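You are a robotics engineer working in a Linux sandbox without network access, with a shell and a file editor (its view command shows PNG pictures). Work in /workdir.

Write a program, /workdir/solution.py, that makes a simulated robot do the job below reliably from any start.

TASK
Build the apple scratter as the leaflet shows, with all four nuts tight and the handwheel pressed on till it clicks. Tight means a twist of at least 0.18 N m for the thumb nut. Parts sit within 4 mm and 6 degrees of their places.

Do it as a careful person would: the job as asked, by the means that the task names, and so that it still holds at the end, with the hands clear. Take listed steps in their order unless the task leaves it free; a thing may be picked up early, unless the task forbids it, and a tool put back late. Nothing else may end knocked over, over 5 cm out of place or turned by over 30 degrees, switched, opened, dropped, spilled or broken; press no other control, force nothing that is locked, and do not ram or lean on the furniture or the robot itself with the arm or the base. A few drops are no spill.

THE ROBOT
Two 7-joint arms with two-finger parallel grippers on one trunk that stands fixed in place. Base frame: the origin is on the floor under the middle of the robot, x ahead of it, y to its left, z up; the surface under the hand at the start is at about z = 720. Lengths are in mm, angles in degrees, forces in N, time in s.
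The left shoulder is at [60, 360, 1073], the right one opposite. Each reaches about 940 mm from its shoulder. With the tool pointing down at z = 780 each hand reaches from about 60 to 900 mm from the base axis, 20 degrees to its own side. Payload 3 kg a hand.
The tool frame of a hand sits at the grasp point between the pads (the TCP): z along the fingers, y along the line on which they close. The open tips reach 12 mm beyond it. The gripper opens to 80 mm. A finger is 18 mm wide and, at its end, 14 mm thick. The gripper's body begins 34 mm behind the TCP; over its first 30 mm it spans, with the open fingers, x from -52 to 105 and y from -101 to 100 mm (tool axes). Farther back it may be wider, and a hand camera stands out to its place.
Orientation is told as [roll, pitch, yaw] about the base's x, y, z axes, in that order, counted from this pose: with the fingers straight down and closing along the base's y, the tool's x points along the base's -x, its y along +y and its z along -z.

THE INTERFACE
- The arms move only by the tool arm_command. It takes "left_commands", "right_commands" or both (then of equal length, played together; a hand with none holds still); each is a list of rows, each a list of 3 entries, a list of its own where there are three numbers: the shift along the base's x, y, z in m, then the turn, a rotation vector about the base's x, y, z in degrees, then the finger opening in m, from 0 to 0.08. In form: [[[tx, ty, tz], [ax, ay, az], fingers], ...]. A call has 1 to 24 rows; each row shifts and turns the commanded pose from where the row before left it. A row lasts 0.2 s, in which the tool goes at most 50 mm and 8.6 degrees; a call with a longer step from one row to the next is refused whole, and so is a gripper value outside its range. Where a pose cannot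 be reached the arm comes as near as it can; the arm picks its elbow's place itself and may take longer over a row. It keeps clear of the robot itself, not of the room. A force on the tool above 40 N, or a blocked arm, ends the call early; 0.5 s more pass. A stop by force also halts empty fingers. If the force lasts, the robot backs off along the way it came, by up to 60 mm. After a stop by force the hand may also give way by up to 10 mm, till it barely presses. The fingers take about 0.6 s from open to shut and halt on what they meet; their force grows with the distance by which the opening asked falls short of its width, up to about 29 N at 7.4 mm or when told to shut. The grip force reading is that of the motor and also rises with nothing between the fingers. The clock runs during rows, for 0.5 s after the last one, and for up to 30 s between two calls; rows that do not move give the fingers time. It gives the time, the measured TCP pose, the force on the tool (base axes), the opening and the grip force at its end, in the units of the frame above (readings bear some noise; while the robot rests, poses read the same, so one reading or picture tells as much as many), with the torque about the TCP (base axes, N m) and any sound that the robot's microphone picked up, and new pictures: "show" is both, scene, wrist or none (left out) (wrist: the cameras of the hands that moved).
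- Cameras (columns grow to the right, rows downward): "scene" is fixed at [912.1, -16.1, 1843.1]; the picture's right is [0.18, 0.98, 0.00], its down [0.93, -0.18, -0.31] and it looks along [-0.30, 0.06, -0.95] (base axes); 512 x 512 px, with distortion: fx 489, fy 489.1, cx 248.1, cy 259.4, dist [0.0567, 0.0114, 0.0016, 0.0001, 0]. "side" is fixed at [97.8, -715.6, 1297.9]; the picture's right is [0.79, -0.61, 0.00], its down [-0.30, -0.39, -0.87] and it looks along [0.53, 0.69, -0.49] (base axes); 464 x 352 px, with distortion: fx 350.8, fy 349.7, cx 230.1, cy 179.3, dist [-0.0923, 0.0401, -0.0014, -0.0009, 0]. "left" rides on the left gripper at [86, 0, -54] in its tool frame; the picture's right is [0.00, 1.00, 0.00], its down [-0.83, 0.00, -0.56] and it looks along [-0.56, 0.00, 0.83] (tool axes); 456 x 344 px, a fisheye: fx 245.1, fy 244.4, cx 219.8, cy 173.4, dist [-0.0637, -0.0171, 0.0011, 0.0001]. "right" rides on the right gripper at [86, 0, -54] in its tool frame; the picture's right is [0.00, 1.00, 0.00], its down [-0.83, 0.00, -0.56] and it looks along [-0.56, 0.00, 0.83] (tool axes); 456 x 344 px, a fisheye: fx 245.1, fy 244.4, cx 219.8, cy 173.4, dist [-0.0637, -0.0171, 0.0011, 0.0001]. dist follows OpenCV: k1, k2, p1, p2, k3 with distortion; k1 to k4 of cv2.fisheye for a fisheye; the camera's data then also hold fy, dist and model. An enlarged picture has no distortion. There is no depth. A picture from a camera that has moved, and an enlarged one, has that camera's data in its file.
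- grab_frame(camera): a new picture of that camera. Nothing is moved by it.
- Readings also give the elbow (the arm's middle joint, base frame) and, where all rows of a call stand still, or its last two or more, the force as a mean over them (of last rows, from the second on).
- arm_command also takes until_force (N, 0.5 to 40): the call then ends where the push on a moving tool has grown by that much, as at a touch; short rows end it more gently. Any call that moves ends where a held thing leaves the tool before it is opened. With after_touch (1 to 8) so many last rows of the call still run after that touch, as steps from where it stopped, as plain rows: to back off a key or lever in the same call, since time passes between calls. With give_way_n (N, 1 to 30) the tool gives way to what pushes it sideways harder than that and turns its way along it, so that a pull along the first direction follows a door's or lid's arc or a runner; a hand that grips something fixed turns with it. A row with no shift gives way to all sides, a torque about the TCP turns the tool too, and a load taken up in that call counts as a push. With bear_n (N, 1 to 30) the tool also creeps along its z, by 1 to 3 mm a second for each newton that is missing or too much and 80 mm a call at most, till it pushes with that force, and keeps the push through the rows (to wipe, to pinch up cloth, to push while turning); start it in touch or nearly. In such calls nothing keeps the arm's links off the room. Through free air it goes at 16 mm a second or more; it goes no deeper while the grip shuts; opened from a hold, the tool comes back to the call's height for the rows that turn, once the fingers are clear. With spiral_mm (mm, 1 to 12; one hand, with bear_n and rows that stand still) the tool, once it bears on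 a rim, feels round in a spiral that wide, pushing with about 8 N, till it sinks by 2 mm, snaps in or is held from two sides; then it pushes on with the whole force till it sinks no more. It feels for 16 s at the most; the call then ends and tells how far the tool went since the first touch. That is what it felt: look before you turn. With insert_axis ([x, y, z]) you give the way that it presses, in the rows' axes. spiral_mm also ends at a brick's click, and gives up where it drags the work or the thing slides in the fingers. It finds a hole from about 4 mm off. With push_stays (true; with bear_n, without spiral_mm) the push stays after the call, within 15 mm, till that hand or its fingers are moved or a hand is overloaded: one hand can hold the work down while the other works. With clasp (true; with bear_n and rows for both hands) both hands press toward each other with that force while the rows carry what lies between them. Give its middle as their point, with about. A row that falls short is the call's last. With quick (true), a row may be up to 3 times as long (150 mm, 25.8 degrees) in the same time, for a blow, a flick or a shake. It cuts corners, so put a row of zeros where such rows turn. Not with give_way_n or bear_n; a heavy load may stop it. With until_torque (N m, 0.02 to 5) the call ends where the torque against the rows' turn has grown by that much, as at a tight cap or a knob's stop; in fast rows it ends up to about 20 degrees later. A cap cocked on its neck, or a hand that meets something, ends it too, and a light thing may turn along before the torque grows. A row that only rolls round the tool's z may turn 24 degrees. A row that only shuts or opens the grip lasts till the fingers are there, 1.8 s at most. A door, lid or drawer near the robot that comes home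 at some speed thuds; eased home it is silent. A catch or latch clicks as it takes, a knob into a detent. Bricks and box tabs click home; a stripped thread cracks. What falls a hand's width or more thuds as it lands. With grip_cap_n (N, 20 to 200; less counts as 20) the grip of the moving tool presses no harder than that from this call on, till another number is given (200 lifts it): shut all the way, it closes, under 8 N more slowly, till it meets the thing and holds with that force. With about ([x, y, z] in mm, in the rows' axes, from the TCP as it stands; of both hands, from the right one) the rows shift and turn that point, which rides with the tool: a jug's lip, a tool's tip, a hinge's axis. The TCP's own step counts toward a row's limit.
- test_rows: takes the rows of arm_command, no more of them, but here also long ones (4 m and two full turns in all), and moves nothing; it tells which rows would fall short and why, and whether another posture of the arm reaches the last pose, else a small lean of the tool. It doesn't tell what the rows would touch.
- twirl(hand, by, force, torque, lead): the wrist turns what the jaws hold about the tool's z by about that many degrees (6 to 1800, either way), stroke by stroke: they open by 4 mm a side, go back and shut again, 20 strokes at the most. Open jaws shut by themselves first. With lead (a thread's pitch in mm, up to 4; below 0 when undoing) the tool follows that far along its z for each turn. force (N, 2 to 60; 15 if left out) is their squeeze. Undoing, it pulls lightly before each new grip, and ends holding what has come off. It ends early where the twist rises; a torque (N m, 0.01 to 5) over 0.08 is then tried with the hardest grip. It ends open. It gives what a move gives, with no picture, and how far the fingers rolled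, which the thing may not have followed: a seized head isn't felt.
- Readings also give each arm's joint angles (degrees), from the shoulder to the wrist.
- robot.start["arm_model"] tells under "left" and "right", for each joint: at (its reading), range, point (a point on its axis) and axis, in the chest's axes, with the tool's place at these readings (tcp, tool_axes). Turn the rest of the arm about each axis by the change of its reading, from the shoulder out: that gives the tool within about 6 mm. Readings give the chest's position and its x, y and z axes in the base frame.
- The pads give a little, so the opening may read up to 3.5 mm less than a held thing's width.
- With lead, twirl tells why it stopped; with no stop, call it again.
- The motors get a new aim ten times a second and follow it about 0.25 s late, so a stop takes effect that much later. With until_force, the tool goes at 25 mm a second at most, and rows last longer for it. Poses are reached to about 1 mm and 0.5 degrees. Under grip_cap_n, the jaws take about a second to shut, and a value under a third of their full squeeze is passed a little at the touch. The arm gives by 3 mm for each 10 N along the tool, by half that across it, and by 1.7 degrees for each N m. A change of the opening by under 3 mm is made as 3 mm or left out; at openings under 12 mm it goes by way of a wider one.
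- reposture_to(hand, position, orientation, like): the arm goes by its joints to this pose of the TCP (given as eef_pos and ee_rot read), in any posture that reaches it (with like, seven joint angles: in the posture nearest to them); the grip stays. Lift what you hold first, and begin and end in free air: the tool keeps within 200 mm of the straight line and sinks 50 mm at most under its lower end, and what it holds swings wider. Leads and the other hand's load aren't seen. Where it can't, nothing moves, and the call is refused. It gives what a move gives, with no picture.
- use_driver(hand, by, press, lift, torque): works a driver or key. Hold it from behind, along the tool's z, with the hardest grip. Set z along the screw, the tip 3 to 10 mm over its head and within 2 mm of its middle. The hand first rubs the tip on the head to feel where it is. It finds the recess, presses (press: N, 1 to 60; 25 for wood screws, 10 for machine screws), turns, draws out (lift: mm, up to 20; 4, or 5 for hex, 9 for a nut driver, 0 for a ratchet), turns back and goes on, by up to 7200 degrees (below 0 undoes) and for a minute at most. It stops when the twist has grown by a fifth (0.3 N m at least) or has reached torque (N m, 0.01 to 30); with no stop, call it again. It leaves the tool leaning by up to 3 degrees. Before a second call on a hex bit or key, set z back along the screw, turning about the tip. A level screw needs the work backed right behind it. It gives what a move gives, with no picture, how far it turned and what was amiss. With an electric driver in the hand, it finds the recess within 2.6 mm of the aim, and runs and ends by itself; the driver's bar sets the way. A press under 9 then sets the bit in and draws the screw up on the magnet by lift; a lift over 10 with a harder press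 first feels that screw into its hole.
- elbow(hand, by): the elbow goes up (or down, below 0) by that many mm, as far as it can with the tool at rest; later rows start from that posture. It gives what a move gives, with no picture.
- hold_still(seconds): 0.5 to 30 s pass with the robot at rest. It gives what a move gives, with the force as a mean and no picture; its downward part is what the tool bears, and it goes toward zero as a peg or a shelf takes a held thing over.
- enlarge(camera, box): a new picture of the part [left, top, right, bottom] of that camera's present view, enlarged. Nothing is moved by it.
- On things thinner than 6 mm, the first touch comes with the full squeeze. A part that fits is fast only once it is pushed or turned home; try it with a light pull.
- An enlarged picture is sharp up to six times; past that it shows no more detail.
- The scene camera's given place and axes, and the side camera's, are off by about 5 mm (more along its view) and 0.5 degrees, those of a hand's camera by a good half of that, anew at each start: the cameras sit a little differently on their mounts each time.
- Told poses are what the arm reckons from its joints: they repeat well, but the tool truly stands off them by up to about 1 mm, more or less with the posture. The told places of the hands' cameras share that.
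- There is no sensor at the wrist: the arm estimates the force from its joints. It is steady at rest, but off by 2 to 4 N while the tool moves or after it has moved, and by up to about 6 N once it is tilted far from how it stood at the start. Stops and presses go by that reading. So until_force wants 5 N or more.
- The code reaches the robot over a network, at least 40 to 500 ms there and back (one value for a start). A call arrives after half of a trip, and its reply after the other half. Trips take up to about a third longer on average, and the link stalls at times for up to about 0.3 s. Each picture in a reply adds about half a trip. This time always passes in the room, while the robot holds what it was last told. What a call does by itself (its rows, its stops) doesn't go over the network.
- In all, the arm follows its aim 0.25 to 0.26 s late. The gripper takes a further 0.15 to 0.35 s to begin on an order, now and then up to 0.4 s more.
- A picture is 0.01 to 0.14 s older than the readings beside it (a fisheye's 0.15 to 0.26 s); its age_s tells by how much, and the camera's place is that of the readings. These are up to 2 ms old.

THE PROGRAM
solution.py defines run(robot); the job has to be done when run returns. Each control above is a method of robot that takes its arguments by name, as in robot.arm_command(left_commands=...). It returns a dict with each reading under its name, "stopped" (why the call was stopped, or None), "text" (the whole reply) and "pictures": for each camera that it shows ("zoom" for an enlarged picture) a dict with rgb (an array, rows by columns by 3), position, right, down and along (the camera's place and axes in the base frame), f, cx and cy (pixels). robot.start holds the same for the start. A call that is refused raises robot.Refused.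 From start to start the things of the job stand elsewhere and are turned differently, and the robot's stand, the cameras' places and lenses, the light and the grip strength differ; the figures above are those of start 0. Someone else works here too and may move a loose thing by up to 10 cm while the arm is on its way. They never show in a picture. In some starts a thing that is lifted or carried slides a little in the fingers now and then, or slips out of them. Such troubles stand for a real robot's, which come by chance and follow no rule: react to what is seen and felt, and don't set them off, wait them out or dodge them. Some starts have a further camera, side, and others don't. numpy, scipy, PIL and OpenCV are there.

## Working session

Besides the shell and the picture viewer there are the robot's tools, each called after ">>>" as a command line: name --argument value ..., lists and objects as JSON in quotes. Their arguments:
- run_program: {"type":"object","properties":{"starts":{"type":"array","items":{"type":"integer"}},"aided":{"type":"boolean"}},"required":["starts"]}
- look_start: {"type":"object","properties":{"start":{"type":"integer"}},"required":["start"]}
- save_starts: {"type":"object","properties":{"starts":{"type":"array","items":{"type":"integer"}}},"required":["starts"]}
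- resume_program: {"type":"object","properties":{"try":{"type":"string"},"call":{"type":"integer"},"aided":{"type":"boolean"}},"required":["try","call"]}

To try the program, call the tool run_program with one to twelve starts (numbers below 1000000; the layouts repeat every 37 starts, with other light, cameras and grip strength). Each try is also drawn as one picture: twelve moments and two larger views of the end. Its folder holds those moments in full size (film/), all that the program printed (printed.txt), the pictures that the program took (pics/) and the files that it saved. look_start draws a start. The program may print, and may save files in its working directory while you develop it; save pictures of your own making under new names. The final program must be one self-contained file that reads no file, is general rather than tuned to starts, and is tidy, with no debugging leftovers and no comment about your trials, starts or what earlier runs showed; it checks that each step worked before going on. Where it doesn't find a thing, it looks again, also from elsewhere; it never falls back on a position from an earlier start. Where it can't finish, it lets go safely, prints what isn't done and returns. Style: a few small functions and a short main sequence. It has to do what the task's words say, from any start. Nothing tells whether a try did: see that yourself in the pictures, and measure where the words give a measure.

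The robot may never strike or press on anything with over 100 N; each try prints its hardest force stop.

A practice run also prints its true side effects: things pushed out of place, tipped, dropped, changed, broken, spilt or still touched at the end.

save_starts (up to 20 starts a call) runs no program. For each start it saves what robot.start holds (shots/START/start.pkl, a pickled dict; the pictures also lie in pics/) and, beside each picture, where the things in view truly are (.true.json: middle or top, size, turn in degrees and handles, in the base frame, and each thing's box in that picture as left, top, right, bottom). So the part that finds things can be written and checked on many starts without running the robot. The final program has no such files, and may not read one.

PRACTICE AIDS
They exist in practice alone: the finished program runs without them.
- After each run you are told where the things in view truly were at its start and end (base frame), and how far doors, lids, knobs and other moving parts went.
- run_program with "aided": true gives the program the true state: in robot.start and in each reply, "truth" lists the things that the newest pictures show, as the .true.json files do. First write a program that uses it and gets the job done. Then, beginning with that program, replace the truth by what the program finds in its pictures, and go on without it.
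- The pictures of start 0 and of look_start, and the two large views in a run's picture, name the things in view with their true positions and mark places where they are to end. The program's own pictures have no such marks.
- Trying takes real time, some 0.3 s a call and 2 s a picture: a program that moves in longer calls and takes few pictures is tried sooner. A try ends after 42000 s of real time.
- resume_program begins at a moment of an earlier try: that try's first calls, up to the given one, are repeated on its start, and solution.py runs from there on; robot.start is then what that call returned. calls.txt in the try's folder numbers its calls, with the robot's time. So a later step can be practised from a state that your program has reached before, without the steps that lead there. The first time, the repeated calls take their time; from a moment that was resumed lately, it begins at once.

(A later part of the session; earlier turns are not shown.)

```bash
cd /workdir; cat dev/d_edge.py; cat dev/e_find.py
```

```text
# ---------------------------------------------------------------- fitting shapes to pictures

class Item:
    """Shapes fixed in one frame whose pose is fitted; spread tells how far its six freedoms may go from the guess."""

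    def __init__(self, members, where, spread):
        self.members, self.pose, self.guess = members, where.copy(), where.copy()
        self.spread = np.array(spread, float)
        self.match = self.seen = 0.0

    @property
    def bodies(self):
        return [(shape, self.pose @ at) for shape, at in self.members]

    @property
    def where(self):
        return self.bodies[0][1]


def single(kind, where, spread):
    """One part, in a level frame at its middle."""
    frame = pose(*carry(where, SHAPES[kind].centre))
    return Item([(SHAPES[kind], inv(frame) @ where)], frame, spread)


class View:
    """A picture with its lens, and the camera's pose corrected by the mount's error."""

    def __init__(self, picture, mount_error=None, gap=None):
        self.lens = {k: v for k, v in picture.items() if k != 'rgb'}
        self.rgb = cv2.GaussianBlur(np.float32(picture['rgb']), (0, 0), 0.7)
        self.told = np.eye(4)
        self.told[:3] = np.column_stack([picture[k] for k in ('right', 'down', 'along', 'position')])
        self.told[:3, :3] = Rotation.from_matrix(self.told[:3, :3]).as_matrix()
        self.mount_error = mount_error or Item([], np.eye(4), np.zeros(6))
        self.tool, self.shares = self.told @ inv(MOUNT), None
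        self.own = [] if gap is None else [(shape, self.tool @ at) for shape, at in gripper(gap, HAND_OUTLINE)]

    @property
    def pose(self):
        return self.told @ self.mount_error.pose

    def project(self, points):
        x, y, z = np.moveaxis(carry(inv(self.pose), points), -1, 0)
        lens, z_ahead = self.lens, np.maximum(z, 1e-3)
        if lens.get('model') == 'fisheye':
            r = np.hypot(x, y) + 1e-9
            angle = np.minimum(np.arctan2(r, z), 1.4)
            bent = angle * np.polyval(np.r_[lens['dist'][::-1], 1], angle ** 2)
            a, b = bent * x / r, bent * y / r
        else:
            a, b = np.clip(x / z_ahead, -3, 3), np.clip(y / z_ahead, -3, 3)
            if 'dist' in lens:
                k1, k2, p1, p2, k3 = lens['dist']
                r2 = a * a + b * b
                g = 1 + r2 * (k1 + r2 * (k2 + r2 * k3))
                a, b = a * g + 2 * p1 * a * b + p2 * (r2 + 2 * a * a), b * g + p1 * (r2 + 2 * b * b) + 2 * p2 * a * b
        return np.float32(np.stack([lens['f'] * a + lens['cx'], lens.get('fy', lens['f']) * b + lens['cy']], -1))

    def shows(self, points, margin=3):
        pixels = self.project(points)
        inside = ((pixels > margin) & (pixels < np.array(self.rgb.shape[1::-1]) - 1 - margin)).all(-1)
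        ahead = unit(points - self.pose[:3, 3]) @ self.pose[:3, 2]
        return inside & (ahead > 0.55)

    def clear(self, points, bodies):
        """Which points are in the picture with none of the bodies in front of them."""
        good = self.shows(points)
        for shape, where in self.own + list(bodies):
            back = inv(where)
            good[good] = ~shape.blocks(carry(back, points[good]), carry(back, self.pose[:3, 3]))
        return good

    def sample(self, points, image=None):
        """The picture's values at a two-dimensional array of points."""
        pixels = self.project(points)
        return cv2.remap(self.rgb if image is None else image, pixels[..., 0], pixels[..., 1], cv2.INTER_LINEAR,
                         borderMode=cv2.BORDER_REPLICATE)


def outline(view, shape, where, bodies):
    """The shape's edge points that the view shows, their directions and the directions across them."""
    rows = shape.rows
    p, t, a, b, radius = rows[:, :3], rows[:, 3:6], rows[:, 6:9], rows[:, 9:12], rows[:, 12:]
    sight = unit(carry(inv(where), view.pose[:3, 3]) - p)
    across = np.cross(t, sight)
    steep = np.linalg.norm(across, axis=1) > 0.25
    across = unit(across) * np.where((across * (a + b)).sum(1) < 0, -1, 1)[:, None]
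    facing = np.sort([(a * sight).sum(1), (b * sight).sum(1)], axis=0)
    crease = facing[0] > 0
    out = np.where(crease[:, None], unit(a + b), across)
    p = p + radius * (out - a - b)
    keep = steep & ((facing[1] > 0.05) & ~(crease & (facing[0] < 0.12)) | ~a.any(1))
    keep[keep] = view.clear(carry(where, (p + (0.25 + 0.6 * radius * a.any(1)[:, None]) * out)[keep]), bodies)
    turn = where[:3, :3].T
    return carry(where, p[keep]), t[keep] @ turn, across[keep] @ turn


class Edges:
    """The edges that a picture shows across each point of an item's outline, within reach."""

    def __init__(self, view, item, bodies, reach):
        self.view, self.item = view, item
        self.points, along, self.across = map(np.vstack, zip(*(outline(view, *b, bodies) for b in item.bodies)))
        self.count = len(self.points)
        if not self.count:
            return
        self.pixel = np.median(np.linalg.norm(self.points - view.pose[:3, 3], axis=1)) / view.lens['f']
        self.pixel = max(self.pixel, 0.2)
        self.step = 0.6 * self.pixel
        half = int(reach / self.step) + 6
        self.offsets = np.arange(-half, half + 1) * self.step
        line = self.points[:, None] + self.offsets[:, None] * self.across[:, None]
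        colour = sum(view.sample(line + k * self.pixel * along[:, None]) for k in (-1.5, 0, 1.5)) / 3
        slope = cv2.Sobel(cv2.GaussianBlur(colour, (7, 1), 1.0), cv2.CV_32F, 1, 0, ksize=1)
        slope = np.sqrt((slope ** 2).sum(2) + 3 * slope.var(2) * 3)
        left, mid, right = slope[:, :-2], slope[:, 1:-1], slope[:, 2:]
        contrast = (mid / (cv2.blur(colour.mean(2), (9, 1))[:, 1:-1] + 30)) ** 2
        self.strength = np.where((mid > left) & (mid >= right), contrast / (contrast + 0.05 ** 2), 0)
        self.strength[:, :2] = self.strength[:, -2:] = 0
        shift = 0.5 * (right - left) / np.maximum(2 * mid - left - right, 1e-6)
        self.places = self.offsets[1:-1] + shift.clip(-0.5, 0.5) * self.step

    def rates(self, frame):
        """How fast each point moves across its edge as the given frame is nudged."""
        p, m = carry(inv(frame), self.points), self.across @ frame[:3, :3]
        return np.c_[m, np.radians(np.cross(p, m))]

    def nearest(self, offsets, width):
        """For each point the best edge near the given offset, and how good it is."""
        worth = self.strength * np.exp(-0.5 * ((self.places - offsets[:, None]) / width) ** 2)
        index = np.arange(self.count), worth.argmax(1)
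        return self.places[index], worth[index]

    def agreement(self, steps, width):
        """How well the outline would lie on edges after each of these steps of the item."""
        reach = int(2.5 * width / self.step) + 1
        soft = np.max([np.roll(self.strength, k, 1) * np.exp(-0.5 * (k * self.step / width) ** 2)
                       for k in range(-reach, reach + 1)], axis=0)
        soft -= soft.mean(1, keepdims=True)
        soft[:, [0, -1]] = 0
        some = np.arange(0, self.count, 1 + self.count // 250)
        index = np.float32(self.rates(self.item.pose)[some] / self.step) @ np.float32(steps.T) + soft.shape[1] / 2
        index = index.astype(np.int32).clip(0, soft.shape[1] - 1)
        return np.take_along_axis(soft[some], index, 1).mean(0) * self.count


def gather(views, items, others, reach):
    bodies = [b for item in items for b in item.bodies] + list(others)
    found = (Edges(view, item, bodies, reach) for view in views for item in items)
    return [e for e in found if e.count]


def search(views, item, others, ranges, grain=0.7):
    """Moves the item to the best pose within ranges (mm and degrees): on a grid, or at random if all six are open."""
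    arm = np.r_[1, 1, 1, [np.radians(max(shape.size for shape, _ in item.members))] * 3]
    axes = [np.linspace(-r, r, 1 + 2 * int(np.ceil(r * k / grain))) for r, k in zip(ranges, arm)]
    steps = (np.random.default_rng(0).triangular(-1, 0, 1, (20000, 6)) * ranges if ranges.all()
             else np.stack(np.meshgrid(*axes), -1).reshape(-1, 6))
    sets = gather(views, [item], others, np.linalg.norm(ranges * arm) + 1)
    if sets:
        score = sum(e.agreement(steps, max(0.7 * grain, e.pixel)) for e in sets)
        item.pose = item.pose @ nudge(steps[score.argmax()])


def refine(views, items, others=(), mounts=(), rounds=(1.0, 0.5)):
    """Fits the items' poses, and the given mounts' errors, so that the outlines lie on the pictures' edges."""
    unknown = list(items) + list(mounts)
    sets = []
    for width in rounds:
        sets = gather(views, items, others, 3 * width + 0.5)
        rates = [np.hstack([e.rates(u.pose) if u is e.item else
                            -e.rates(e.view.pose) if u is e.view.mount_error else np.zeros((e.count, 6))
                            for u in unknown]) for e in sets]
        firm = np.concatenate([1 / (u.spread + 1e-3) ** 2 for u in unknown])
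        home = np.concatenate([as_step(inv(u.pose) @ u.guess) for u in unknown])
        step = np.zeros(len(firm))
        for narrow in (1, 1, 0.8, 0.7, 0.6, 0.6):
            matrix, vector = np.diag(firm), firm * home
            for e, rate in zip(sets, rates):
                place, worth = e.nearest(rate @ step, max(width * narrow, 0.9 * e.pixel))
                weighted = rate.T * worth / (0.5 + 1.5 * e.pixel) ** 2
                matrix, vector = matrix + weighted @ rate, vector + weighted @ place
            step = np.linalg.solve(matrix, vector)
        for u, part in zip(unknown, step.reshape(-1, 6)):
            u.pose = u.pose @ nudge(part)
    for item in items:
        worth = [e.nearest(rate @ step, max(0.4, e.pixel))[1] for e, rate in zip(sets, rates) if e.item is item]
        item.seen = sum(map(len, worth)) / sum(len(shape.rows) for shape, _ in item.members)
        item.match = np.concatenate(worth).mean() if worth else 0.0


# ---------------------------------------------------------------- finding things

# A colour is told against the table's, in logarithms: brightness, redness, yellowness; and how far each may stray.
COLOURS = dict(table=((0.05, 0, -0.015), (0.28, 0.016, 0.035)), walnut=((-0.68, 0.155, -0.01), (0.22, 0.03, 0.09)),
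               white=((0.22, -0.015, -0.18), (0.3, 0.02, 0.045)), oak=((-0.4, 0.11, 0.22), (0.25, 0.035, 0.11)),
               bronze=((-0.74, -0.06, 0.66), (0.35, 0.08, 0.22)), lime=((0.1, -0.08, 0.11), (0.2, 0.02, 0.055)),
               beech=((0.1, 0.02, 0.1), (0.22, 0.018, 0.045)), green=((-0.55, -0.42, 0.03), (0.28, 0.09, 0.04)),
               black=((-1.1, 0.015, -0.14), (0.25, 0.03, 0.08)), red=((-0.73, 0.65, -0.08), (0.25, 0.15, 0.1)))

# rest: the pose on the table; level: the height of the slice that is sought; period: the turn after which that
# slice looks the same; turns: those that only the edges tell apart.
Look = collections.namedtuple('Look', 'colour rest level period turns')
LOOKS = dict(base=Look('walnut', pose(), 14, 180, [0]), leaflet=Look('white', pose(), 3, 1, [0]),
             hopper=Look('green', pose(), 7, 180, [0]), cheek=Look('oak', pose(), 98, 180, [0, 180]),
             dish=Look('white', pose(), 2, 180, [0]), board=Look('lime', pose(z=8), 86, 180, [0]),
             drum=Look('beech', pose(z=38), 44, 180, [*range(-36, 37, 9), *range(144, 217, 9)]),
             rail=Look('green', pose(), 20, 180, [0]), wheel=Look('red', pose(), 7, 72, range(0, 360, 72)),
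             bush=Look('bronze', pose(), 12, 1, range(0, 180, 15)), nut=Look('black', pose(), 20, 1, [0]))
# The turns of the other poses in which a part may come to rest.
FALLEN = dict(cheek=[(-90, -90), (-90, 90), (90,), (-90,)], board=[(0,), (90,), (0, 90)],
              rail=[(-90, -90), (90,)], bush=[(0, -90), (90, 0, -90), (180, 0, -90)],
              nut=[(0, -90), (0, -67), (0, 180)])
# The axis and the step of the turns that leave a part as it is, where these are not half turns.
SPINS = dict(nut=(EZ, 3), drum=(EX, 3), cheek=(EZ, 360), wheel=(EZ, 360))
CELL = 3.0
BENCH = np.stack(np.meshgrid(np.arange(200, 1120, CELL), np.arange(-720, 720, CELL), indexing='ij'), -1)
SIDEWAYS = 660
IN_REACH = np.hypot(BENCH[..., 0] - 60, (np.abs(BENCH[..., 1]) - 360).clip(0)) < 925
IN_REACH &= np.abs(BENCH[..., 1]) < SIDEWAYS
STANDS = dict(board='rack', drum='cradle')
FLAT = (3, 3, 0.3, 0, 0, 3)
SURE = 0.45
Guess = collections.namedtuple('Guess', 'score place look')


class Part:
    def __init__(self, kind, where):
        self.kind, self.pose, self.shape = kind, where, SHAPES[kind]

    @property
    def body(self):
        return self.shape, self.pose


def cloud(parts):
    return np.vstack([carry(part.pose, part.shape.skin) for part in parts])


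def on_bench(places, height):
    return np.dstack([places, np.full(places.shape[:2], TABLE + height)])


def colour_shares(view, wide):
    """For each colour, a picture of how likely each pixel is to have it; a wide view tells the table's colour."""
    ground = on_bench(BENCH[30:200:4, 60:-60:4], 0)
    table = np.median(wide.sample(ground)[wide.shows(ground)], axis=0)
    logs = np.log(view.rgb + 6) - np.log(table + 6)
    tones = logs @ np.float32([[1 / 3, 1, 0], [1 / 3, -1.5, 1], [1 / 3, 0.5, -1]])
    odds = {name: (1 + (((tones - np.float32(mean)) / np.float32(stray)) ** 2).sum(2) / 8) ** -5 / np.prod(stray)
            for name, (mean, stray) in COLOURS.items()}
    return {name: np.float32(value / (sum(odds.values()) + 0.5)) for name, value in odds.items()}


def trust(view, points):
    """How good a look the view has at the points: best from close by and from straight above."""
    way = view.pose[:3, 3] - points
    return view.shows(points) * unit(way)[..., 2].clip(0) ** 4 / np.linalg.norm(way, axis=-1)


def colour_map(views, colour, height, known=()):
    """How surely each place of the bench has the colour at that height, where no known thing of that colour is seen."""
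    points = on_bench(BENCH, height)
    alike = [part.body for part in known if part.kind in LOOKS and LOOKS[part.kind].colour == colour]
    total, weights = np.zeros(BENCH.shape[:2]), np.full(BENCH.shape[:2], 2e-5)
    for view in views:
        if view.shares is None:
            view.shares = colour_shares(view, view)
        free = np.ones(view.rgb.shape[:2], np.float32)
        for corners in (carry(where, hull.points) for shape, where in view.own[:2] + alike for hull in shape.hulls):
            cv2.fillConvexPoly(free, cv2.convexHull(np.int32(view.project(corners))), 0)
        share, free = np.moveaxis(view.sample(points, np.dstack([view.shares[colour], free])), -1, 0)
        weight = free * trust(view, points)
        total, weights = total + weight * share, weights + weight
    return np.float32(total / weights)


def table_top(views):
    """Which places of the bench lie on the table, whose far end may be out of sight."""
    bare = cv2.morphologyEx(np.uint8(colour_map(views, 'table', 0) > 0.5), cv2.MORPH_OPEN, np.ones((9, 9)))
    outline = cv2.convexHull(cv2.findNonZero(bare)) if bare.any() else np.zeros((1, 2), np.int32)
    return np.maximum.accumulate(cv2.erode(cv2.fillConvexPoly(0 * bare, outline, 1), np.ones((5, 5)))) > 0


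def all_looks(kind):
    """How the part looks when upright, and in each of its other rests."""
    shape, upright = SHAPES[kind], LOOKS[kind]
    period, turns = (1, range(0, 360, 20)) if shape.size < 30 else (180, upright.turns if kind == 'drum' else [0, 180])
    rests = [pose(z=28)] if kind == 'drum' else [lying(kind, *angles) for angles in FALLEN.get(kind, ())]
    return [upright] + [Look(upright.colour, rest, 0.7 * carry(rest, shape.corners)[:, 2].max(), period, turns)
                        for rest in rests]


def candidates(kind, look, views, known, support=0, region=True):
    """The places where the slice of such a part fits the colours, best first; the part may stand on a support."""
    shape, slices = SHAPES[kind], (1, 0.3) if look.level > 50 and tilt(look.rest) > 45 else (1,)
    seen = np.min([colour_map(views, look.colour, support + k * look.level, known) for k in slices], axis=0)
    half = np.linalg.norm(carry(look.rest, shape.corners)[:, :2], axis=1).max() // CELL + 5
    line = np.arange(-half, half + 1) * CELL
    patch = np.stack(np.meshgrid(line, line, look.level, indexing='ij'), -1).reshape(-1, 3)
    yaws, scores = np.arange(0, look.period, min(5, 400 / shape.size)), []
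    for yaw in yaws:
        gap = shape.distance(carry(inv(pose(yaw=yaw) @ look.rest), patch)).reshape(len(line), -1)
        inside, around = gap < 0, (gap > 2) & (gap < 11)
        stencil = np.float32(inside / inside.sum() - 0.8 * around / around.sum())
        scores.append(cv2.filter2D(seen, -1, stencil, borderType=cv2.BORDER_CONSTANT))
    best, turns = np.max(scores, 0) * (IN_REACH & region), yaws[np.argmax(scores, 0)]
    while best.max() > 0.12:
        index = np.unravel_index(best.argmax(), best.shape)
        place = pose(*BENCH[index], TABLE + support, yaw=turns[index])
        if not any(overlap(Part(kind, place @ look.rest), other) for other in known):
            yield Guess(best[index], place, look)
        best[np.linalg.norm(BENCH - BENCH[index], axis=-1) < max(20, 0.25 * shape.size)] = 0


def overlap(part, other):
    """Whether the part would lie within the other; it may lie in a stand, between rods or spokes, and on a ledge."""
    core = part.shape.centre + 0.5 * (part.shape.corners - part.shape.centre)
    points = carry(inv(other.pose) @ part.pose, np.vstack([core, part.shape.centre]))
    on_ledge = other.kind in ('hopper', 'dish') and cloud([part])[:, 2].min() > other.pose[2, 3] + 2
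    if on_ledge or other.kind in ('base', 'wheel'):
        return (other.shape.distance(points) < 0).mean() > 0.15
    inside = (points @ other.shape.cover[:, :3].T + other.shape.cover[:, 3]).max(1) < 0
    return inside.mean() > 0.15 and STANDS.get(part.kind) != other.kind


def fit_turned(views, kind, guess, others, height=0):
    """Fits the part in each turn that the colours leave open, and returns the fit that lies best on the edges."""
    is_round = guess.look.period == len(guess.look.turns) == 1
    ranges = np.array([7, 7, height, 0, 0, 0 if is_round else min(8, 500 / SHAPES[kind].size)])
    items = [single(kind, guess.place @ pose(yaw=turn) @ guess.look.rest, (3, 3, 0.3 + height / 3, 0, 0, 3))
             for turn in guess.look.turns]
    for item in items:
        search(views, item, others, ranges, 1.0 + height / 16)
        item.guess = item.pose
        refine(views, [item], others, rounds=(1.5, 1.0, 0.6))
    return max(items, key=lambda item: item.match)


def find(kind, count, views, known):
    """Up to so many upright parts of the kind, other than the known things."""
    found, others = [], [part.body for part in known]
    guesses = list(itertools.islice(candidates(kind, LOOKS[kind], views, known), count + 2))
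    rivals = [guess for guess in guesses[count:] if guess.score > 0.75 * guesses[count - 1].score]
    for guess in guesses[:count] + rivals:
        middle = carry(guess.place @ guess.look.rest, [SHAPES[kind].centre])
        nearest = sorted(views, key=lambda view: -(trust(view, middle) * (0.2 + view.clear(middle, others)))[0])[:4]
        item = fit_turned(nearest, kind, guess, others)
        found.append((guess.score * item.match, Part(kind, item.where)))
    parts = []
    for worth, part in sorted(found, key=lambda entry: -entry[0]):
        if worth > 0.1 and not any(overlap(part, other) for other in parts):
            parts.append(part)
    return parts[:count]


def within_colour(kind, middle, views, others):
    """A pose in any turn that keeps the part within its colour in all the views, bred from random ones."""
    shape, rng = SHAPES[kind], np.random.default_rng(0)
    line = np.linspace(-1, 1, 64) * (1.4 * shape.size + 15)
    grid = middle + np.stack(np.meshgrid(line, line, line, indexing='ij'), -1).reshape(64, -1, 3)
    seen = np.array([view.clear(grid.reshape(-1, 3), others).reshape(64, -1) for view in views])
    shares = np.array([view.sample(grid, view.shares[LOOKS[kind].colour]) for view in views])
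    solid = np.where(seen, shares, 0.6).prod(0) * seen.any(0) - (grid[..., 2] < TABLE - 3)
    solid = np.pad(solid.reshape(64, 64, 64)[1:-1, 1:-1, 1:-1], 1)
    points, odds = thinned(shape.skin, shape.size / 5) - shape.centre, solid.clip(0).ravel() ** 2 + 1e-12
    places, turns = rng.choice(grid.reshape(-1, 3), 4000, p=odds / odds.sum()), Rotation.random(4000, rng)
    for spread in np.geomspace(0.25, 0.02, 16):
        at = (places[:, None] + points @ turns.inv().as_matrix() - middle - line[0]) / (line[1] - line[0])
        kept = np.tile(np.argsort(-solid[tuple(at.round().astype(int).clip(0, 63).T)].mean(0))[:200], 8)
        noise = np.vstack([np.zeros((200, 6)), rng.normal(0, spread, (1400, 6))])
        places, turns = places[kept] + 0.6 * shape.size * noise[:, :3], Rotation.from_rotvec(noise[:, 3:]) * turns[kept]
    return nudge(np.r_[places[0], turns[0].as_rotvec(degrees=True)]) @ pose(*-shape.centre)


def look_alikes(kind):
    """The turns of the part after which it fills much the same room."""
    shape, extent = SHAPES[kind], np.ptp(SHAPES[kind].corners, axis=0)
    if kind in ('wheel', 'drum'):
        return HALF_TURNS if kind == 'drum' else [pose(yaw=yaw) for yaw in LOOKS[kind].turns]
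    return [nudge(np.r_[shape.centre, turn.as_rotvec(degrees=True)]) @ pose(*-shape.centre)
            for turn in Rotation.create_group('O') if np.allclose(np.abs(turn.apply(extent)), extent, atol=8)]


def nearest_rest(kind, where):
    """Of the poses in which the part is the same, the one that is nearest to one of its rests."""
    (axis, step), ups = SPINS.get(kind, (EZ, 180)), np.array([look.rest[2, :3] for look in all_looks(kind)])
    return max((where @ nudge(np.r_[0, 0, 0, turn * axis]) for turn in range(0, 360, step)),
               key=lambda turned: round((ups @ turned[2, :3]).max(), 4))


def fit_tumbled(views, kind, middle, others, at_rest):
    """Fits of a part that may lie in any way, or lean not far from how it would be at rest."""
    rough, shape = within_colour(kind, middle, views, others), SHAPES[kind]
    leans = [nudge(np.r_[shape.centre, 22 * axis]) @ pose(*-shape.centre)
             for axis in (0 * EZ, EX, -EX, EY, -EY, EZ, -EZ) if abs(at_rest[2, :3] @ axis) < 0.7]
    starts = [at_rest @ turn @ lean for turn in HALF_TURNS for lean in leans]
    for where in starts + [rough @ turn for turn in look_alikes(kind)]:
        item = single(kind, where, (5, 5, 5, 8, 8, 8))
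        for reach in (20, 12, 6):
            search(views, item, others, reach * np.repeat([1, min(2, 50 / shape.size)], 3), reach / 5)
        item.guess = item.pose
        refine(views, [item], others, rounds=(2, 1.5, 1, 0.6))
        if carry(item.where, shape.corners)[:, 2].min() > TABLE - 4:
            yield item


def faced(views, where, others):
    """A cheek's pose, turned so that its grooves are on the face that shows dark streaks across the grain."""
    votes = 0
    for view, side, y in itertools.product(views, (1, -1), (38, -38)):
        patch = np.stack(np.meshgrid(10.3 * side, y + np.linspace(-12, 12, 33), np.arange(48, 95, 3)), -1)[:, 0]
        patch = carry(where, patch)
        seen = view.clear(patch.reshape(-1, 3), others).reshape(33, -1).all(0)
        if side * unit(view.pose[:3, 3] - patch[16, 0]) @ where[:3, 0] > 0.3 and seen.sum() > 5:
            profile = np.median(np.log(view.sample(patch).mean(2) + 6)[:, seen], axis=1)
            streak = cv2.morphologyEx(profile[None], cv2.MORPH_BLACKHAT, np.ones((1, 15))).max()
            votes -= side * (min(streak, 0.2) - 0.1)
    return where @ pose(yaw=180 * (votes < 0))
```

```bash
cd /workdir; cat dev/xlog.py; cat /tmp/g1.py; cat /tmp/p6.py; cat dev/xres.py; cat /tmp/xr1.py; ls runs/*/views_*.pkl | wc -l; ls -d runs/*/ | sed 's/_start.*//' | uniq -c | tail -20; df -h /workdir | tail -1
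```

```text
import pickle, time, sys, traceback
import warnings; warnings.simplefilter('ignore')
np.set_printoptions(suppress=True,precision=2,linewidth=220)
_log=open('log.txt','w',buffering=1); _S=dict(n=0,calls=0,t=0,link=None,arms=None,bench=None)
def log(*a): print(f'[{_S["calls"]} {_S["t"]:.0f}s]',*a,file=_log)
def show(m): return '(%.1f %.1f %.1f | %.1f %.1f %.1f)'%(*m[:3,3],*Rotation.from_matrix(m[:3,:3]).as_euler('xyz',degrees=True))
def draw(view,items,others=(),label=''):
    im=(255*(view.rgb[:,:,::-1]/255)**.75).astype(np.uint8).copy()
    for e in gather([view],items,others,2):
        w=e.nearest(np.zeros(e.count),max(0.4,e.pixel))[1]
        for q,k in zip(view.project(e.points),w):
            cv2.circle(im,(int(q[0]*16),int(q[1]*16)),12,(255,255,0) if k>.4 else (255,0,255),-1,cv2.LINE_AA,4)
    cv2.putText(im,label,(3,14),0,.45,(0,255,255))
    return im
_call=Link.call
def _logged(self,name,**a):
    try: r=_call(self,name,**a)
    except self.robot.Refused as e: log('REFUSED',name,str(e)[:200]); raise
    _S['calls']+=1; _S['t']=r.get('time_s',_S['t'])
    if 'bear_n' in a: h='left' if 'left_commands' in a else 'right'; log('      BEAR',r.get(h+'_eef_pos'),r.get(h+'_force'),' '.join(l for l in r['text'].split('\n') if 'first touch' in l or 'spiral' in l)[:260])
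    if name not in('enlarge','test_rows') and (r.get('stopped') or r.get('heard')):
        h='left' if 'left_commands' in a or a.get('hand')=='left' else 'right'
        log('     ',name,'in',[f.name for f in traceback.extract_stack()[-5:-1] if f.name not in('send','go','w')][-2:],'STOP',str(r.get('stopped'))[:160],'heard',r.get('heard'),'F',r.get(h+'_force'),'T',r.get(h+'_ft_torque'),'at',r.get(h+'_eef_pos'))
    if name=='test_rows' and 'every row' not in r['text']: log('      test_rows',r['text'][:200])
    return r
Link.call=_logged
_refine=refine
def refine(views,items,others=(),mounts=(),rounds=(1.0,0.5)):
    before=[i.pose.copy() for i in items]
    _refine(views,items,others,mounts,rounds)
    f=sys._getframe(1); who=f.f_code.co_name
    if who in('fit_turned','best_fit','judged','fit_tumbled'): return
    if who=='feel':
        L=f.f_locals
        if L['slide'] is not SLIDES[-1][0]: return
        items=[L['item'] if L['item'].match>L['best'].match+L['margin'] else L['best']]; before=[L['tool']]; who+=' gap %.1f'%L['arm'].read('finger_gap')
    if who=='sight': before=[single(f.f_locals['part'].kind,f.f_locals['part'].pose,FLAT).pose]
    if who=='size_up': who='aim'; before=[f.f_locals['bench'].base,before[-1]]
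    _S['n']+=1
    log(f'   #{_S["n"]} {who}',*[f'{as_step(inv(b)@i.pose)} m={i.match:.2f}/{i.seen:.2f}' for b,i in zip(before,items)],*[as_step(m.pose) for m in mounts])
    if len(views)==1: cv2.imwrite(f'd{_S["n"]:03d}.jpg',draw(views[0],items[-1:] if who.startswith('feel') else items,others,f'{_S["n"]} {who}'),[1,88])
def _wrap(name,before=None,after=None):
    real=globals()[name]
    def w(*a,**k):
        if before: before(*a,**k)
        try: r=real(*a,**k)
        except Trouble as e:
            if not getattr(e,'seen',0): e.seen=1; log('TROUBLE in',name,e); _state()
            raise
        if after: after(r,*a,**k)
        return r
    globals()[name]=w
def _state():
    b,arms=_S['bench'],_S['arms']
    if b: pickle.dump(dict(base=b.base,built=b.built,thread=b.thread,loose=[(p.kind,p.pose) for p in b.loose],fixed=[(p.kind,p.pose) for p in b.fixed],mounts=[a.mount_error.pose for a in arms],shifts=[a.shifts for a in arms],openings=[a.opening for a in arms]),open(f'state_{_S["calls"]}.pkl','wb'))
def _co(arms,bench,m):
    _S.update(arms=arms,bench=bench); _state()
    if m.hold is None: return log(f'DRAG {m.part.kind} {m.arm.name} score {m.score:.1f} from {show(m.part.pose)} tool {show(m.tool@DOWN)} to {show(m.goal)}')
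    log(f'{"FIT" if m.seat is not None else "STAGE"} {m.part.kind} {m.arm.name} score {m.score:.1f} from {show(m.part.pose)} tool {show(m.tool@DOWN)} open {m.hold.opening:.0f} l{m.hold.lean:.0f} o{m.hold.aside:.0f} c{m.hold.cant:.0f} t{m.hold.turn} to {show(m.goal)}')
_wrap('carry_out',_co)
_wrap('tighten',lambda arms,b:(_state(),log('TIGHTEN',b.built[-1][1][:2,3],[window(a,b,b.built[-1][1]) for a in arms])))
_wrap('nut_height',after=lambda r,*a:log('      height %.2f'%r))
_wrap('off_seat',after=lambda r,arm,b,seat:log('      off seat',as_step(inv(b.base@seat)@arm.tool@arm.load.grip),'F',arm.read('force')))
_wrap('close_in',after=lambda r,arms,d:log('      close_in',d,[round(float(np.dot(a.read('force'),a.way)),1) for a in arms]))
def _fl(b):
    _S['bench']=b; log('FOUND',b.missing(),'built',len(b.built),'base',show(b.base),' '.join(f'{p.kind}({p.pose[0,3]:.0f},{p.pose[1,3]:.0f},{heading(p.pose):.0f})' for p in b.loose+b.fixed))
def _keep(views): return [dict(picture={**v.lens,'rgb':np.uint8(v.rgb)},mount=v.mount_error.pose,own=[w for _,w in v.own],shares=v.shares and len(views)<4 and {k:np.uint8(255*s) for k,s in v.shares.items()}) for v in views]
_wrap('first_survey',lambda arms:_S.update(arms=arms),after=lambda r,arms:_fl(r))
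_wrap('survey',after=lambda r,arms,b,k:_fl(b))
def _gs(r,b,kind,views):
    _S['bench']=b; _state(); log('GUESSES',kind,' '.join(f'{g.score:.2f}({g.place[0,3]:.0f},{g.place[1,3]:.0f},{g.place[2,3]-TABLE:.0f},{tilt(g.look.rest):.0f})' for g in r[:7]))
    pickle.dump(_keep(views),open(f'views_{_S["calls"]}.pkl','wb'))
_wrap('guesses',after=_gs)
def _bf(r,b,kind,gs,views):
    log('BEST',kind,show(r.where),'m=%.2f/%.2f'%(r.match,r.seen)); pickle.dump(_keep(views),open(f'close_{_S["calls"]}.pkl','wb'))
    ims=[cv2.resize(draw(v,[r],b.bodies(),kind),(340,340)) for v in views]; cv2.imwrite(f'best_{_S["calls"]}.jpg',np.hstack(ims))
_wrap('best_fit',after=_bf)
_st=Arm.straighten
def _st2(self):
    j=self.read('joint angles')[2]; t=self.tool; _st(self)
    if abs(j)>25 and t[2,3]<1000 or abs(self.read('joint angles')[2])>10 or self.off(t)>5: log('      drift %.0f -> %.0f'%(j,self.read('joint angles')[2]),'z %.0f'%t[2,3],np.round(self.read('joint angles')),self.posture(t).joints.round())
Arm.straighten=_st2
for _n in ('next_move','lay_down','park','travel','pick','drag'): _wrap(_n)
_run=run
def run(robot):
    t=time.process_time()
    try: _run(robot)
    except Exception as e: log('CRASH',traceback.format_exc()); print('CRASH',repr(e)[:100])
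    log('END cpu %.0f'%(time.process_time()-t))
exec(open('/workdir/dev/dv.py').read()); exec(open('/workdir/dev/xtruth.py').read())
def views_of(f):
    out=[]
    for v in pickle.load(open(f,'rb')):
        m=Item([],v['mount'],np.zeros(6)); w=View(v['picture'],m,80); w.rgb=np.float32(v['picture']['rgb']); w.shares={k:np.float32(s)/255 for k,s in v['shares'].items()} if v.get('shares') else None; out.append(w)
    return out
def state(f):
    st=pickle.load(open(f,'rb')); b=Bench(st['base'],st['built'],[Part(*p) for p in st['loose']],[Part(*p) for p in st['fixed']]); return b
def last(run,what,n=10**9):
    return max((f for f in glob.glob(f'/workdir/runs/{run}/{what}_*.pkl') if int(f[:-4].split('_')[-1])<=n),key=lambda f:int(f[:-4].split('_')[-1]))
if sys.argv[0].endswith('g1.py'):
  for run,kind in (('022_start57','dish'),('022_start37','wheel'),('022_start40','nut')):
    b=state(last(run,'state')); v=views_of(last(run,'views'))
    if kind=='nut': print([p.pose[:2,3].round() for p in b.loose if p.kind=='nut']); b.loose=[p for p in b.loose if p.kind!='nut' or p.pose[0,3]<750]
    else: b.loose=[p for p in b.loose if p.kind!=kind]
    t=time.time(); G=guesses(b,kind,v); print(run,kind,len(v),f'{time.time()-t:.0f}s',' '.join(f'{g.score:.2f}({g.place[0,3]:.0f},{g.place[1,3]:.0f},{g.place[2,3]-TABLE:.0f},{tilt(g.look.rest):.0f})' for g in G[:8]))
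    if G:
        near=[g for g in G if np.linalg.norm(g.place[:2,3]-G[0].place[:2,3])<15+.6*SHAPES[kind].size]; t=time.time()
        vv=sorted(v,key=lambda w:-trust(w,G[0].place[None,:3,3])[0])[:4]
        r=best_fit(b,kind,near,vv); print('   ',show(r.where),show(inv(b.base)@r.where),'%.2f/%.2f'%(r.match,r.seen),f'{time.time()-t:.0f}s')
def pics_of(run):
    calls=[int(l.split()[0]) for l in open(f'/workdir/runs/{run}/calls.txt') if 'grab_frame' in l or 'enlarge' in l]
    files=sorted((f for f in glob.glob(f'/workdir/runs/{run}/pics/*.png') if not f.split('/')[-1].startswith('000_')),key=lambda f:int(f.split('/')[-1].split('_')[0]))
    assert len(calls)==len(files),(len(calls),len(files))
    return dict(zip(calls,files))
def view_at(f,mount,shift,gap):
    p=load(f); p['position']=p['position']-shift; return View(p,mount,gap)
exec(open('/workdir/dev/dv.py').read()); exec(open('/workdir/dev/xtruth.py').read())
arms=fake_arms()
def desc(m):
    h=m.hold
    if 0: return f'RAKE {m.sweep[0].kind}({m.sweep[0].pose[0,3]:.0f},{m.sweep[0].pose[1,3]:.0f}){m.arm.name[0]} {m.score:.1f} l{h.lean} by {m.sweep[2][:2].round()} tool {show(m.sweep[1]@h.pose@DOWN)}'
    if h is None: return f'DRAG {m.part.kind}({m.part.pose[0,3]:.0f},{m.part.pose[1,3]:.0f}){m.arm.name[0]} {m.score:.1f} by {(m.goal-m.part.pose)[:2,3].round()} tool {show(m.tool@DOWN)}'
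    return f'{m.part.kind}({m.part.pose[0,3]:.0f},{m.part.pose[1,3]:.0f}){m.arm.name[0]} {m.score:.1f}'+''.join(f' {k}{v:.0f}' for k,v in (('l',h.lean),('o',h.aside),('c',h.cant),('t',h.turn)) if v)+(' spoke' if h.width==7.4 else '')
def plan(b,moves=None):
    t=time.time(); line=''; n=0; worst=0
    try:
      while len(b.built)<16 and n<30:
        t1=time.time(); m=next_move(arms,b); n+=1; worst=max(worst,time.time()-t1)
        b.loose.remove(m.part)
        if moves is not None: moves.append((m._replace(arm=m.arm.name),b.copy()))
        if 0: p,_,sh=m.sweep; b.loose.remove(p); b.loose.append(Part(p.kind,pose(*sh)@p.pose))
        if m.seat is None:
            b.loose.append(Part(m.part.kind,settled(m.part.shape,m.goal))); line+=f' @{len(b.built)}[{desc(m)}]' if m.score<5 or len(b.built) or m.hold is None else f' {m.part.kind[0]}'
        else:
            b.built.append((m.part.kind,m.seat))
            if m.score<2: line+=f' FIT[{desc(m)}]'
    except Trouble as e: line+=f' TROUBLE {e}'
    return line+f' {time.time()-t:.0f}s/{worst:.0f}'
if __name__=='__main__' and sys.argv[0].endswith('p6.py'):
  for i in map(int,sys.argv[1:]):
    moves=[]; print(i,plan(bench_of(i),moves),flush=True)
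    pickle.dump([(m.arm,m.part.kind,m.part.pose,m.hold and tuple(m.hold),m.tool,m.goal,m.seat,b.base,b.built,[(p.kind,p.pose) for p in b.loose],[(p.kind,p.pose) for p in b.fixed]) for m,b in moves],open(f'/tmp/moves{i}.pkl','wb'))


def resumed(robot):
    name=open('/tmp/res.txt').read().strip(); st=pickle.load(open(f'/workdir/runs/{name}.pkl','rb'))
    s0=pickle.load(open(f'/workdir/shots/{name.split("/")[0].split("start")[1]}/start.pkl','rb'))
    class R:
        start={**s0,**{k:v for k,v in robot.start.items() if k!='pictures'}}
        def __getattr__(s,k): return getattr(robot,k)
    link=Link(R()); link.call('hold_still',seconds=0.5); arms=[Arm(link,n) for n in HANDS]
    for a,m,s,o in zip(arms,st['mounts'],st['shifts'],st['openings']): a.mount_error.pose,a.shifts,a.opening=m,s,o
    b=Bench(st['base'],st['built'],[Part(*p) for p in st['loose']],[Part(*p) for p in st['fixed']]); b.thread=st['thread']
    _S.update(arms=arms,bench=b); return arms,b


def _run(robot):
    arms,bench=resumed(robot); first=True
    m=next_move(arms,bench); arm=m.arm; bench.loose.remove(m.part)
    arm.opening=0; arm.load=Load('drum',inv(m.hold.pose),9.6,m.hold,m.tool@inv(m.hold.pose)); log('held',m.part.kind,show(arm.tool@DOWN))
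    for stalls in range(5):
        try:
            if not first: survey(arms,bench,stalls)
            elif arm.tool[2,3]>800: raise Trouble('harness')
            else:
                feel(arm,bench.bodies()); insert(arm,bench,m.seat); leave(arm); confirm(arm,bench,'drum',m.seat); bench.built.append(('drum',m.seat))
            while len(bench.built)<8: carry_out(arms,bench,next_move(arms,bench))
            break
        except (Trouble,robot.Refused) as t:
            print('Trouble:',t); bench.mishap = max(arms, key=lambda arm: arm.off(arm.parking)).tool[:2, 3]
        first=False; clear_hands(arms,bench)
    print(len(bench.built))
733
     12 runs/038
      1 runs/039
      1 runs/041
      1 runs/042
      1 runs/043
      1 runs/044
      1 runs/045
      1 runs/046
      1 runs/047
      1 runs/048
     12 runs/049
      1 runs/050
      1 runs/051
      1 runs/052
      1 runs/054
      1 runs/055
      1 runs/056
      1 runs/057
      1 runs/058
     12 runs/059
/dev/vda        252G   15G   68G  18% /
```

```bash
cd /workdir; cat dev/f_arm.py; cat dev/h_route.py
```

```text
# ---------------------------------------------------------------- the arms

Posture = collections.namedtuple('Posture', 'wrist elbow inward joints')
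SHAKE = np.outer((1, -0.75, 0.5, -0.3, 0.15, 0, 0), (1.2, 1.2, 0, 0.4, 0.4, 0.7))


def split(tool):
    """A tool pose as its place, its lean from straight down (a level rotation vector) and its yaw."""
    axis = cross(-EZ, tool[:3, 2])
    lean = unit(axis) * np.degrees(np.arccos(np.clip(-tool[2, 2], -1, 1)))
    return np.r_[tool[:3, 3], lean[:2], heading(inv(nudge(np.r_[0, 0, 0, lean])) @ tool @ DOWN)]


def join(v):
    return nudge(np.r_[v[:5], 0]) @ pose(yaw=v[5]) @ DOWN


class Link:
    """The robot and its latest readings."""

    def __init__(self, robot):
        self.robot, self.readings, self.sounds = robot, dict(robot.start), ''

    def call(self, name, **arguments):
        reply = getattr(self.robot, name)(**arguments)
        self.readings.update(reply)
        self.sounds += str(reply.get('heard') or '')
        return reply


class Arm:
    def __init__(self, link, name):
        self.link, self.name = link, name
        self.side = 1 if name == 'left' else -1
        model = link.robot.start['arm_model'][name]
        self.shoulder = np.add(model['point'][0], link.robot.start['chest position'])
        self.parking = pose(400, 480 * self.side, 1080) @ DOWN
        self.lens = link.robot.start['pictures'][name]
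        self.mount_error = Item([], np.eye(4), (3, 3, 3, 0.4, 0.4, 0.4))
        self.opening, self.shifts, self.failed = 80.0, [], []
        self.load, self.way = None, EZ

    def read(self, what):
        return self.link.readings[f'{self.name}_{what}']

    @property
    def tool(self):
        return pose(*self.read('eef_pos'), *self.read('ee_rot')) @ DOWN

    def posture(self, tool):
        """Where the wrist and the elbow would be with the elbow up, and the joint angles for that."""
        axis = tool[:3, 2]
        hub = tool[:3, 3] - 207 * axis
        forearm, across = unit(hub - self.shoulder - 200 * EZ), unit(cross(EZ, hub - self.shoulder))
        for _ in range(4):
            back, plain = forearm @ axis * axis - forearm, cross(across, axis)
            back = unit((-back if back @ plain < 0 and forearm @ axis > 0.9 else back) + 0.01 * plain)
            wrist = hub + 88 * back
            span, way = np.linalg.norm(wrist - self.shoulder), unit(wrist - self.shoulder)
            out, across = min(327, (span ** 2 + 327 ** 2 - 393 ** 2) / (2 * span)), unit(cross(EZ, way))
            elbow = self.shoulder + out * way + np.sqrt(max(0, 327 ** 2 - out ** 2)) * cross(way, across)
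            forearm = unit(wrist - elbow + 0.214 * cross(across, wrist - elbow))
        hinge, upper = cross(axis, back), angle(EZ, elbow - self.shoulder, across) - 14.6
        return Posture(wrist, elbow, -self.side * hinge, np.array([
            -self.side * self.bearing(wrist), upper, 0, angle(EZ, forearm, across) % 360 - upper,
            -self.side * angle(across, hinge, forearm), angle(forearm, axis, hinge),
            (self.side * angle(tool[:3, 0], back, axis) + 225) % 360 - 225]))

    def bearing(self, point):
        return np.degrees(np.arctan2(*(point[:2] - self.shoulder[:2])[::-1]))

    def over(self, tool, height):
        """The pose raised to at least that height, and shifted where the wrist would be too near or too far."""
        tool = raised(tool, max(0, height - tool[2, 3]))
        *out, up = self.posture(tool).wrist - self.shoulder
        radius = np.linalg.norm(out)
        return pose(*(np.clip(radius, 270, np.sqrt(712 ** 2 - up ** 2)) / radius - 1) * np.array(out)) @ tool

    def straighten(self):
        """Brings the elbow back over the arm, as it drifts aside. The hand swings, so a long way is gone aloft."""
        for _ in range(3):
            if abs(self.read('joint angles')[2]) < 8:
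                return
            if np.abs(self.posture(self.tool).joints - self.read('joint angles')).max() > 36:
                self.must_go(self.over(self.tool, 1040), within=np.inf, pace=30, rest=0)
            with contextlib.suppress(self.link.robot.Refused):
                self.swing(self.tool)

    def swing(self, tool):
        """Goes to the pose by the joints, with the elbow up."""
        turn = Rotation.from_matrix((tool @ DOWN)[:3, :3]).as_euler('xyz', degrees=True)
        self.link.call('reposture_to', hand=self.name, position=tool[:3, 3].tolist(), orientation=turn.tolist(),
                       like=self.posture(tool).joints.tolist())

    def wound(self, tool):
        """The tool's pose split up, with the yaw counted within the last joint's range."""
        v = split(tool)
        near = self.bearing(v) + self.side * self.posture(tool).joints[6]
        v[5] = near + (v[5] - near + 180) % 360 - 180
        return v

    def path(self, start, goal, pace=40.0, via=None, upright=False):
        """Steps from one pose to the other; the tool turns evenly. It may go round by a place, and be upright there."""
        a, b = self.wound(start), self.wound(goal)
        corner = (a + b) / 2
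        corner[:2] = corner[:2] if via is None else via
        first, second = (np.linalg.norm(end[:3] - corner[:3]) + 3 * upright * np.hypot(*end[3:5]) + 1e-6
                         for end in (a, b))
        share = first / (first + second)
        corner[3:] = (a[3:] + share * (b - a)[3:]) * [not upright, not upright, 1]
        turn = np.hypot(*(a - corner)[3:5]) + np.hypot(*(b - corner)[3:5]) + abs(b[5] - a[5])
        n = int(np.ceil(max((first + second) / pace, turn / 8, 1) - 1e-3))
        shares = np.arange(1, n + 1) / n if n < 3 else np.r_[(np.arange(n) + 0.5) / n, 1]
        return [join(v) for v in np.transpose([np.interp(shares, (0, share, 1), ends) for ends in zip(a, corner, b)])]

    def rows(self, poses):
        poses = [self.tool] + list(poses)
        return [[((b[:3, 3] - a[:3, 3]) / 1000).tolist(), as_step(b @ inv(a))[3:].tolist(), self.opening / 1000]
                for a, b in zip(poses, poses[1:])]

    def send(self, poses, **options):
        """Runs through the poses; tells why the arm stopped early, if it did."""
        rows = self.rows(poses)
        for first in range(0, len(rows), 24):
            reply = self.link.call('arm_command', **{self.name + '_commands': rows[first:first + 24]}, **options)
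            if reply['stopped']:
                return reply['stopped']
        return None

    def go(self, *goals, pace=40.0, rest=1, **options):
        poses = [self.tool]
        for goal in goals:
            poses += self.path(poses[-1], goal, pace)
        return self.send(poses[1:] + poses[-1:] * rest, **options)

    def off(self, goal):
        return np.abs(as_step(inv(goal) @ self.tool)).max()

    def must_go(self, *goals, within=4, **options):
        for route in (goals, goals[-1:]):
            stopped = self.go(*route, **options)
            if stopped:
                raise Trouble(f'the {self.name} hand was stopped: {stopped}')
            if self.off(goals[-1]) < within:
                return
        raise Trouble(f'the {self.name} hand falls short')

    def reaches(self, *goals):
        reply = self.link.call('test_rows', **{self.name + '_commands': self.rows(goals)})
        return 'every row is in reach' in reply['text']

    def settle(self, goal, within=0.35, tries=4):
        """Brings the tool to the goal closely; a fading shake frees the joints from their friction."""
        for _ in range(tries):
            error = as_step(inv(goal) @ self.tool)
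            if np.abs(error[:3]).max() < within and np.abs(error[3:]).max() < 0.6 * within:
                return
            if self.send(self.path(self.tool, goal, 10) + [goal @ nudge(step) for step in SHAKE]):
                break
        if self.off(goal) > 1.5:
            raise Trouble(f'the {self.name} hand falls short')

    def fingers(self, opening, **options):
        self.opening = opening
        self.send([self.tool] * 3, **options)
        return self.read('finger_gap')

    def view(self, picture):
        """The told places of camera and tool differ by a steady shift, which is taken off the camera's."""
        self.shifts.append(View(picture).tool[:3, 3] - self.tool[:3, 3])
        place = picture['position'] - np.median(self.shifts, axis=0)
        return View({**picture, 'position': place}, self.mount_error, self.read('finger_gap'))

    def look(self, points=None):
        """A picture of the hand's camera; enlarged around the points, if they leave room for that."""
        if points is None:
            return self.view(self.link.call('grab_frame', camera=self.name)['pictures'][self.name])
        camera = self.tool @ MOUNT
        wide = View({**self.lens, **dict(zip(('right', 'down', 'along', 'position'), camera[:3].T))}, self.mount_error)
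        pixels, size = wide.project(points), np.array(wide.rgb.shape[1::-1])
        low, high = pixels.min(0).clip(0, size), pixels.max(0).clip(0, size)
        half = max((high - low).max() / 2 + 6, 38)
        if half > size[1] / 2:
            return self.look()
        middle = np.clip((low + high) / 2, half, size - half)
        box = np.r_[middle - half, middle + half].astype(int).tolist()
        return self.view(self.link.call('enlarge', camera=self.name, box=box)['pictures']['zoom'])


# ---------------------------------------------------------------- ways across the bench

def cells(points):
    return tuple(((points[:, :2] - BENCH[0, 0]) / CELL).round().astype(int).clip(0, np.array(BENCH.shape[:2]) - 1).T)


def relief(points, reach, floor):
    """For each place of the bench, the height of the highest point within reach of it."""
    heights = np.full(BENCH.shape[:2], floor, np.float32)
    np.maximum.at(heights, cells(points), points[:, 2])
    return cv2.dilate(heights, cv2.getStructuringElement(cv2.MORPH_ELLIPSE, (2 * round(reach / CELL) + 1,) * 2))


class Router:
    """Finds ways on which a load stays low, and over bare table where it can, so that a slip does little harm."""

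    def __init__(self, arm, bench):
        points, load = cloud(bench.things()), arm.load
        self.arm, self.pace = arm, 20 if load else 40
        self.near, self.far = (relief(points, reach, TABLE + (0 if load else 100)) for reach in (24, 80))
        self.load = thinned(carry(load.grip, load.shape.skin)) if load else np.zeros((1, 3))
        self.bulk = np.vstack([self.load] + [thinned(carry(at, shape.skin)) for shape, at in gripper(80)])

    def least_height(self, tool):
        """The height of the tool at which the load, the hand and the arm pass over everything."""
        bulk = carry(tool, self.bulk)
        axes = np.vstack([np.linspace(a, b, 4) for a, b, _ in limbs(tool, self.arm.posture(tool))])
        lacking = np.r_[self.near[cells(bulk)] + 24 - bulk[:, 2], self.far[cells(axes)] + 75 - axes[:, 2]]
        return tool[2, 3] + lacking.max()

    def route(self, start, goal, via=None, upright=False):
        """The risk of the way by that place, and its poses. Joints that would have to race count as a risk too."""
        line = self.arm.path(start, goal, self.pace, via, upright)
        poses = [start] + [self.arm.over(tool, 0) for tool in line[:-1]] + [goal]
        heights = maximum_filter1d([self.least_height(tool) for tool in poses], 3, mode='nearest')
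        if not self.arm.load:
            heights = np.maximum(heights, np.linspace(start[2, 3], goal[2, 3], len(poses)))
        heights = grey_closing(np.r_[start[2, 3], heights, goal[2, 3]], 7, mode='nearest')
        heights[1], heights[-2] = heights[:2].max(), heights[-2:].max()
        poses = [raised(tool, height - tool[2, 3]) for tool, height in zip(poses, heights[1:])]
        loads = [carry(tool, self.load) for tool in poses]
        risks = [40 + load[:, 2].min() - TABLE + 4 * min(120, self.near[cells(load)].max() - TABLE) for load in loads]
        risks = np.add(risks, [2 * tilt(tool @ self.arm.load.grip) if self.arm.load else 0 for tool in poses])
        steps = np.abs(np.diff(heights)) / self.pace
        joints = np.array([self.arm.posture(tool).joints for tool in poses])
        racing = (np.abs(np.diff(joints, axis=0)).max(1) - 15).clip(0).sum()
        return risks @ (1 + (steps[:-1] + steps[1:]) / 2) + 200 * racing, poses

    def best(self, start, goal):
        a, b = start[:2, 3], goal[:2, 3]
        leaning = max(start[2, 2], goal[2, 2]) > -0.9
        vias = [via for via in VIAS if (self.arm.load or leaning) and self.arm.side * via[1] > -200
                and np.linalg.norm(via - self.arm.shoulder[:2]) < 780
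                and np.linalg.norm(via - a) + np.linalg.norm(via - b) < np.linalg.norm(a - b) + 260]
        routes = (self.route(start, goal, via, upright) for via in [None] + vias for upright in {False, leaning})
        return min(routes, key=lambda option: option[0])[1]


VIAS = np.array(list(itertools.product(range(330, 800, 65), range(-520, 521, 65))), float)


def travel(arm, bench, goal):
    """Takes the hand to the goal, which it comes down to from above."""
    router = Router(arm, bench)
    poses = router.best(arm.tool, goal)
    for first in range(0, len(poses), 12):
        arm.must_go(*poses[first:first + 12], within=60, pace=router.pace, rest=0)
        arm.straighten()
    arm.must_go(poses[-1], goal, pace=router.pace, rest=3)
```

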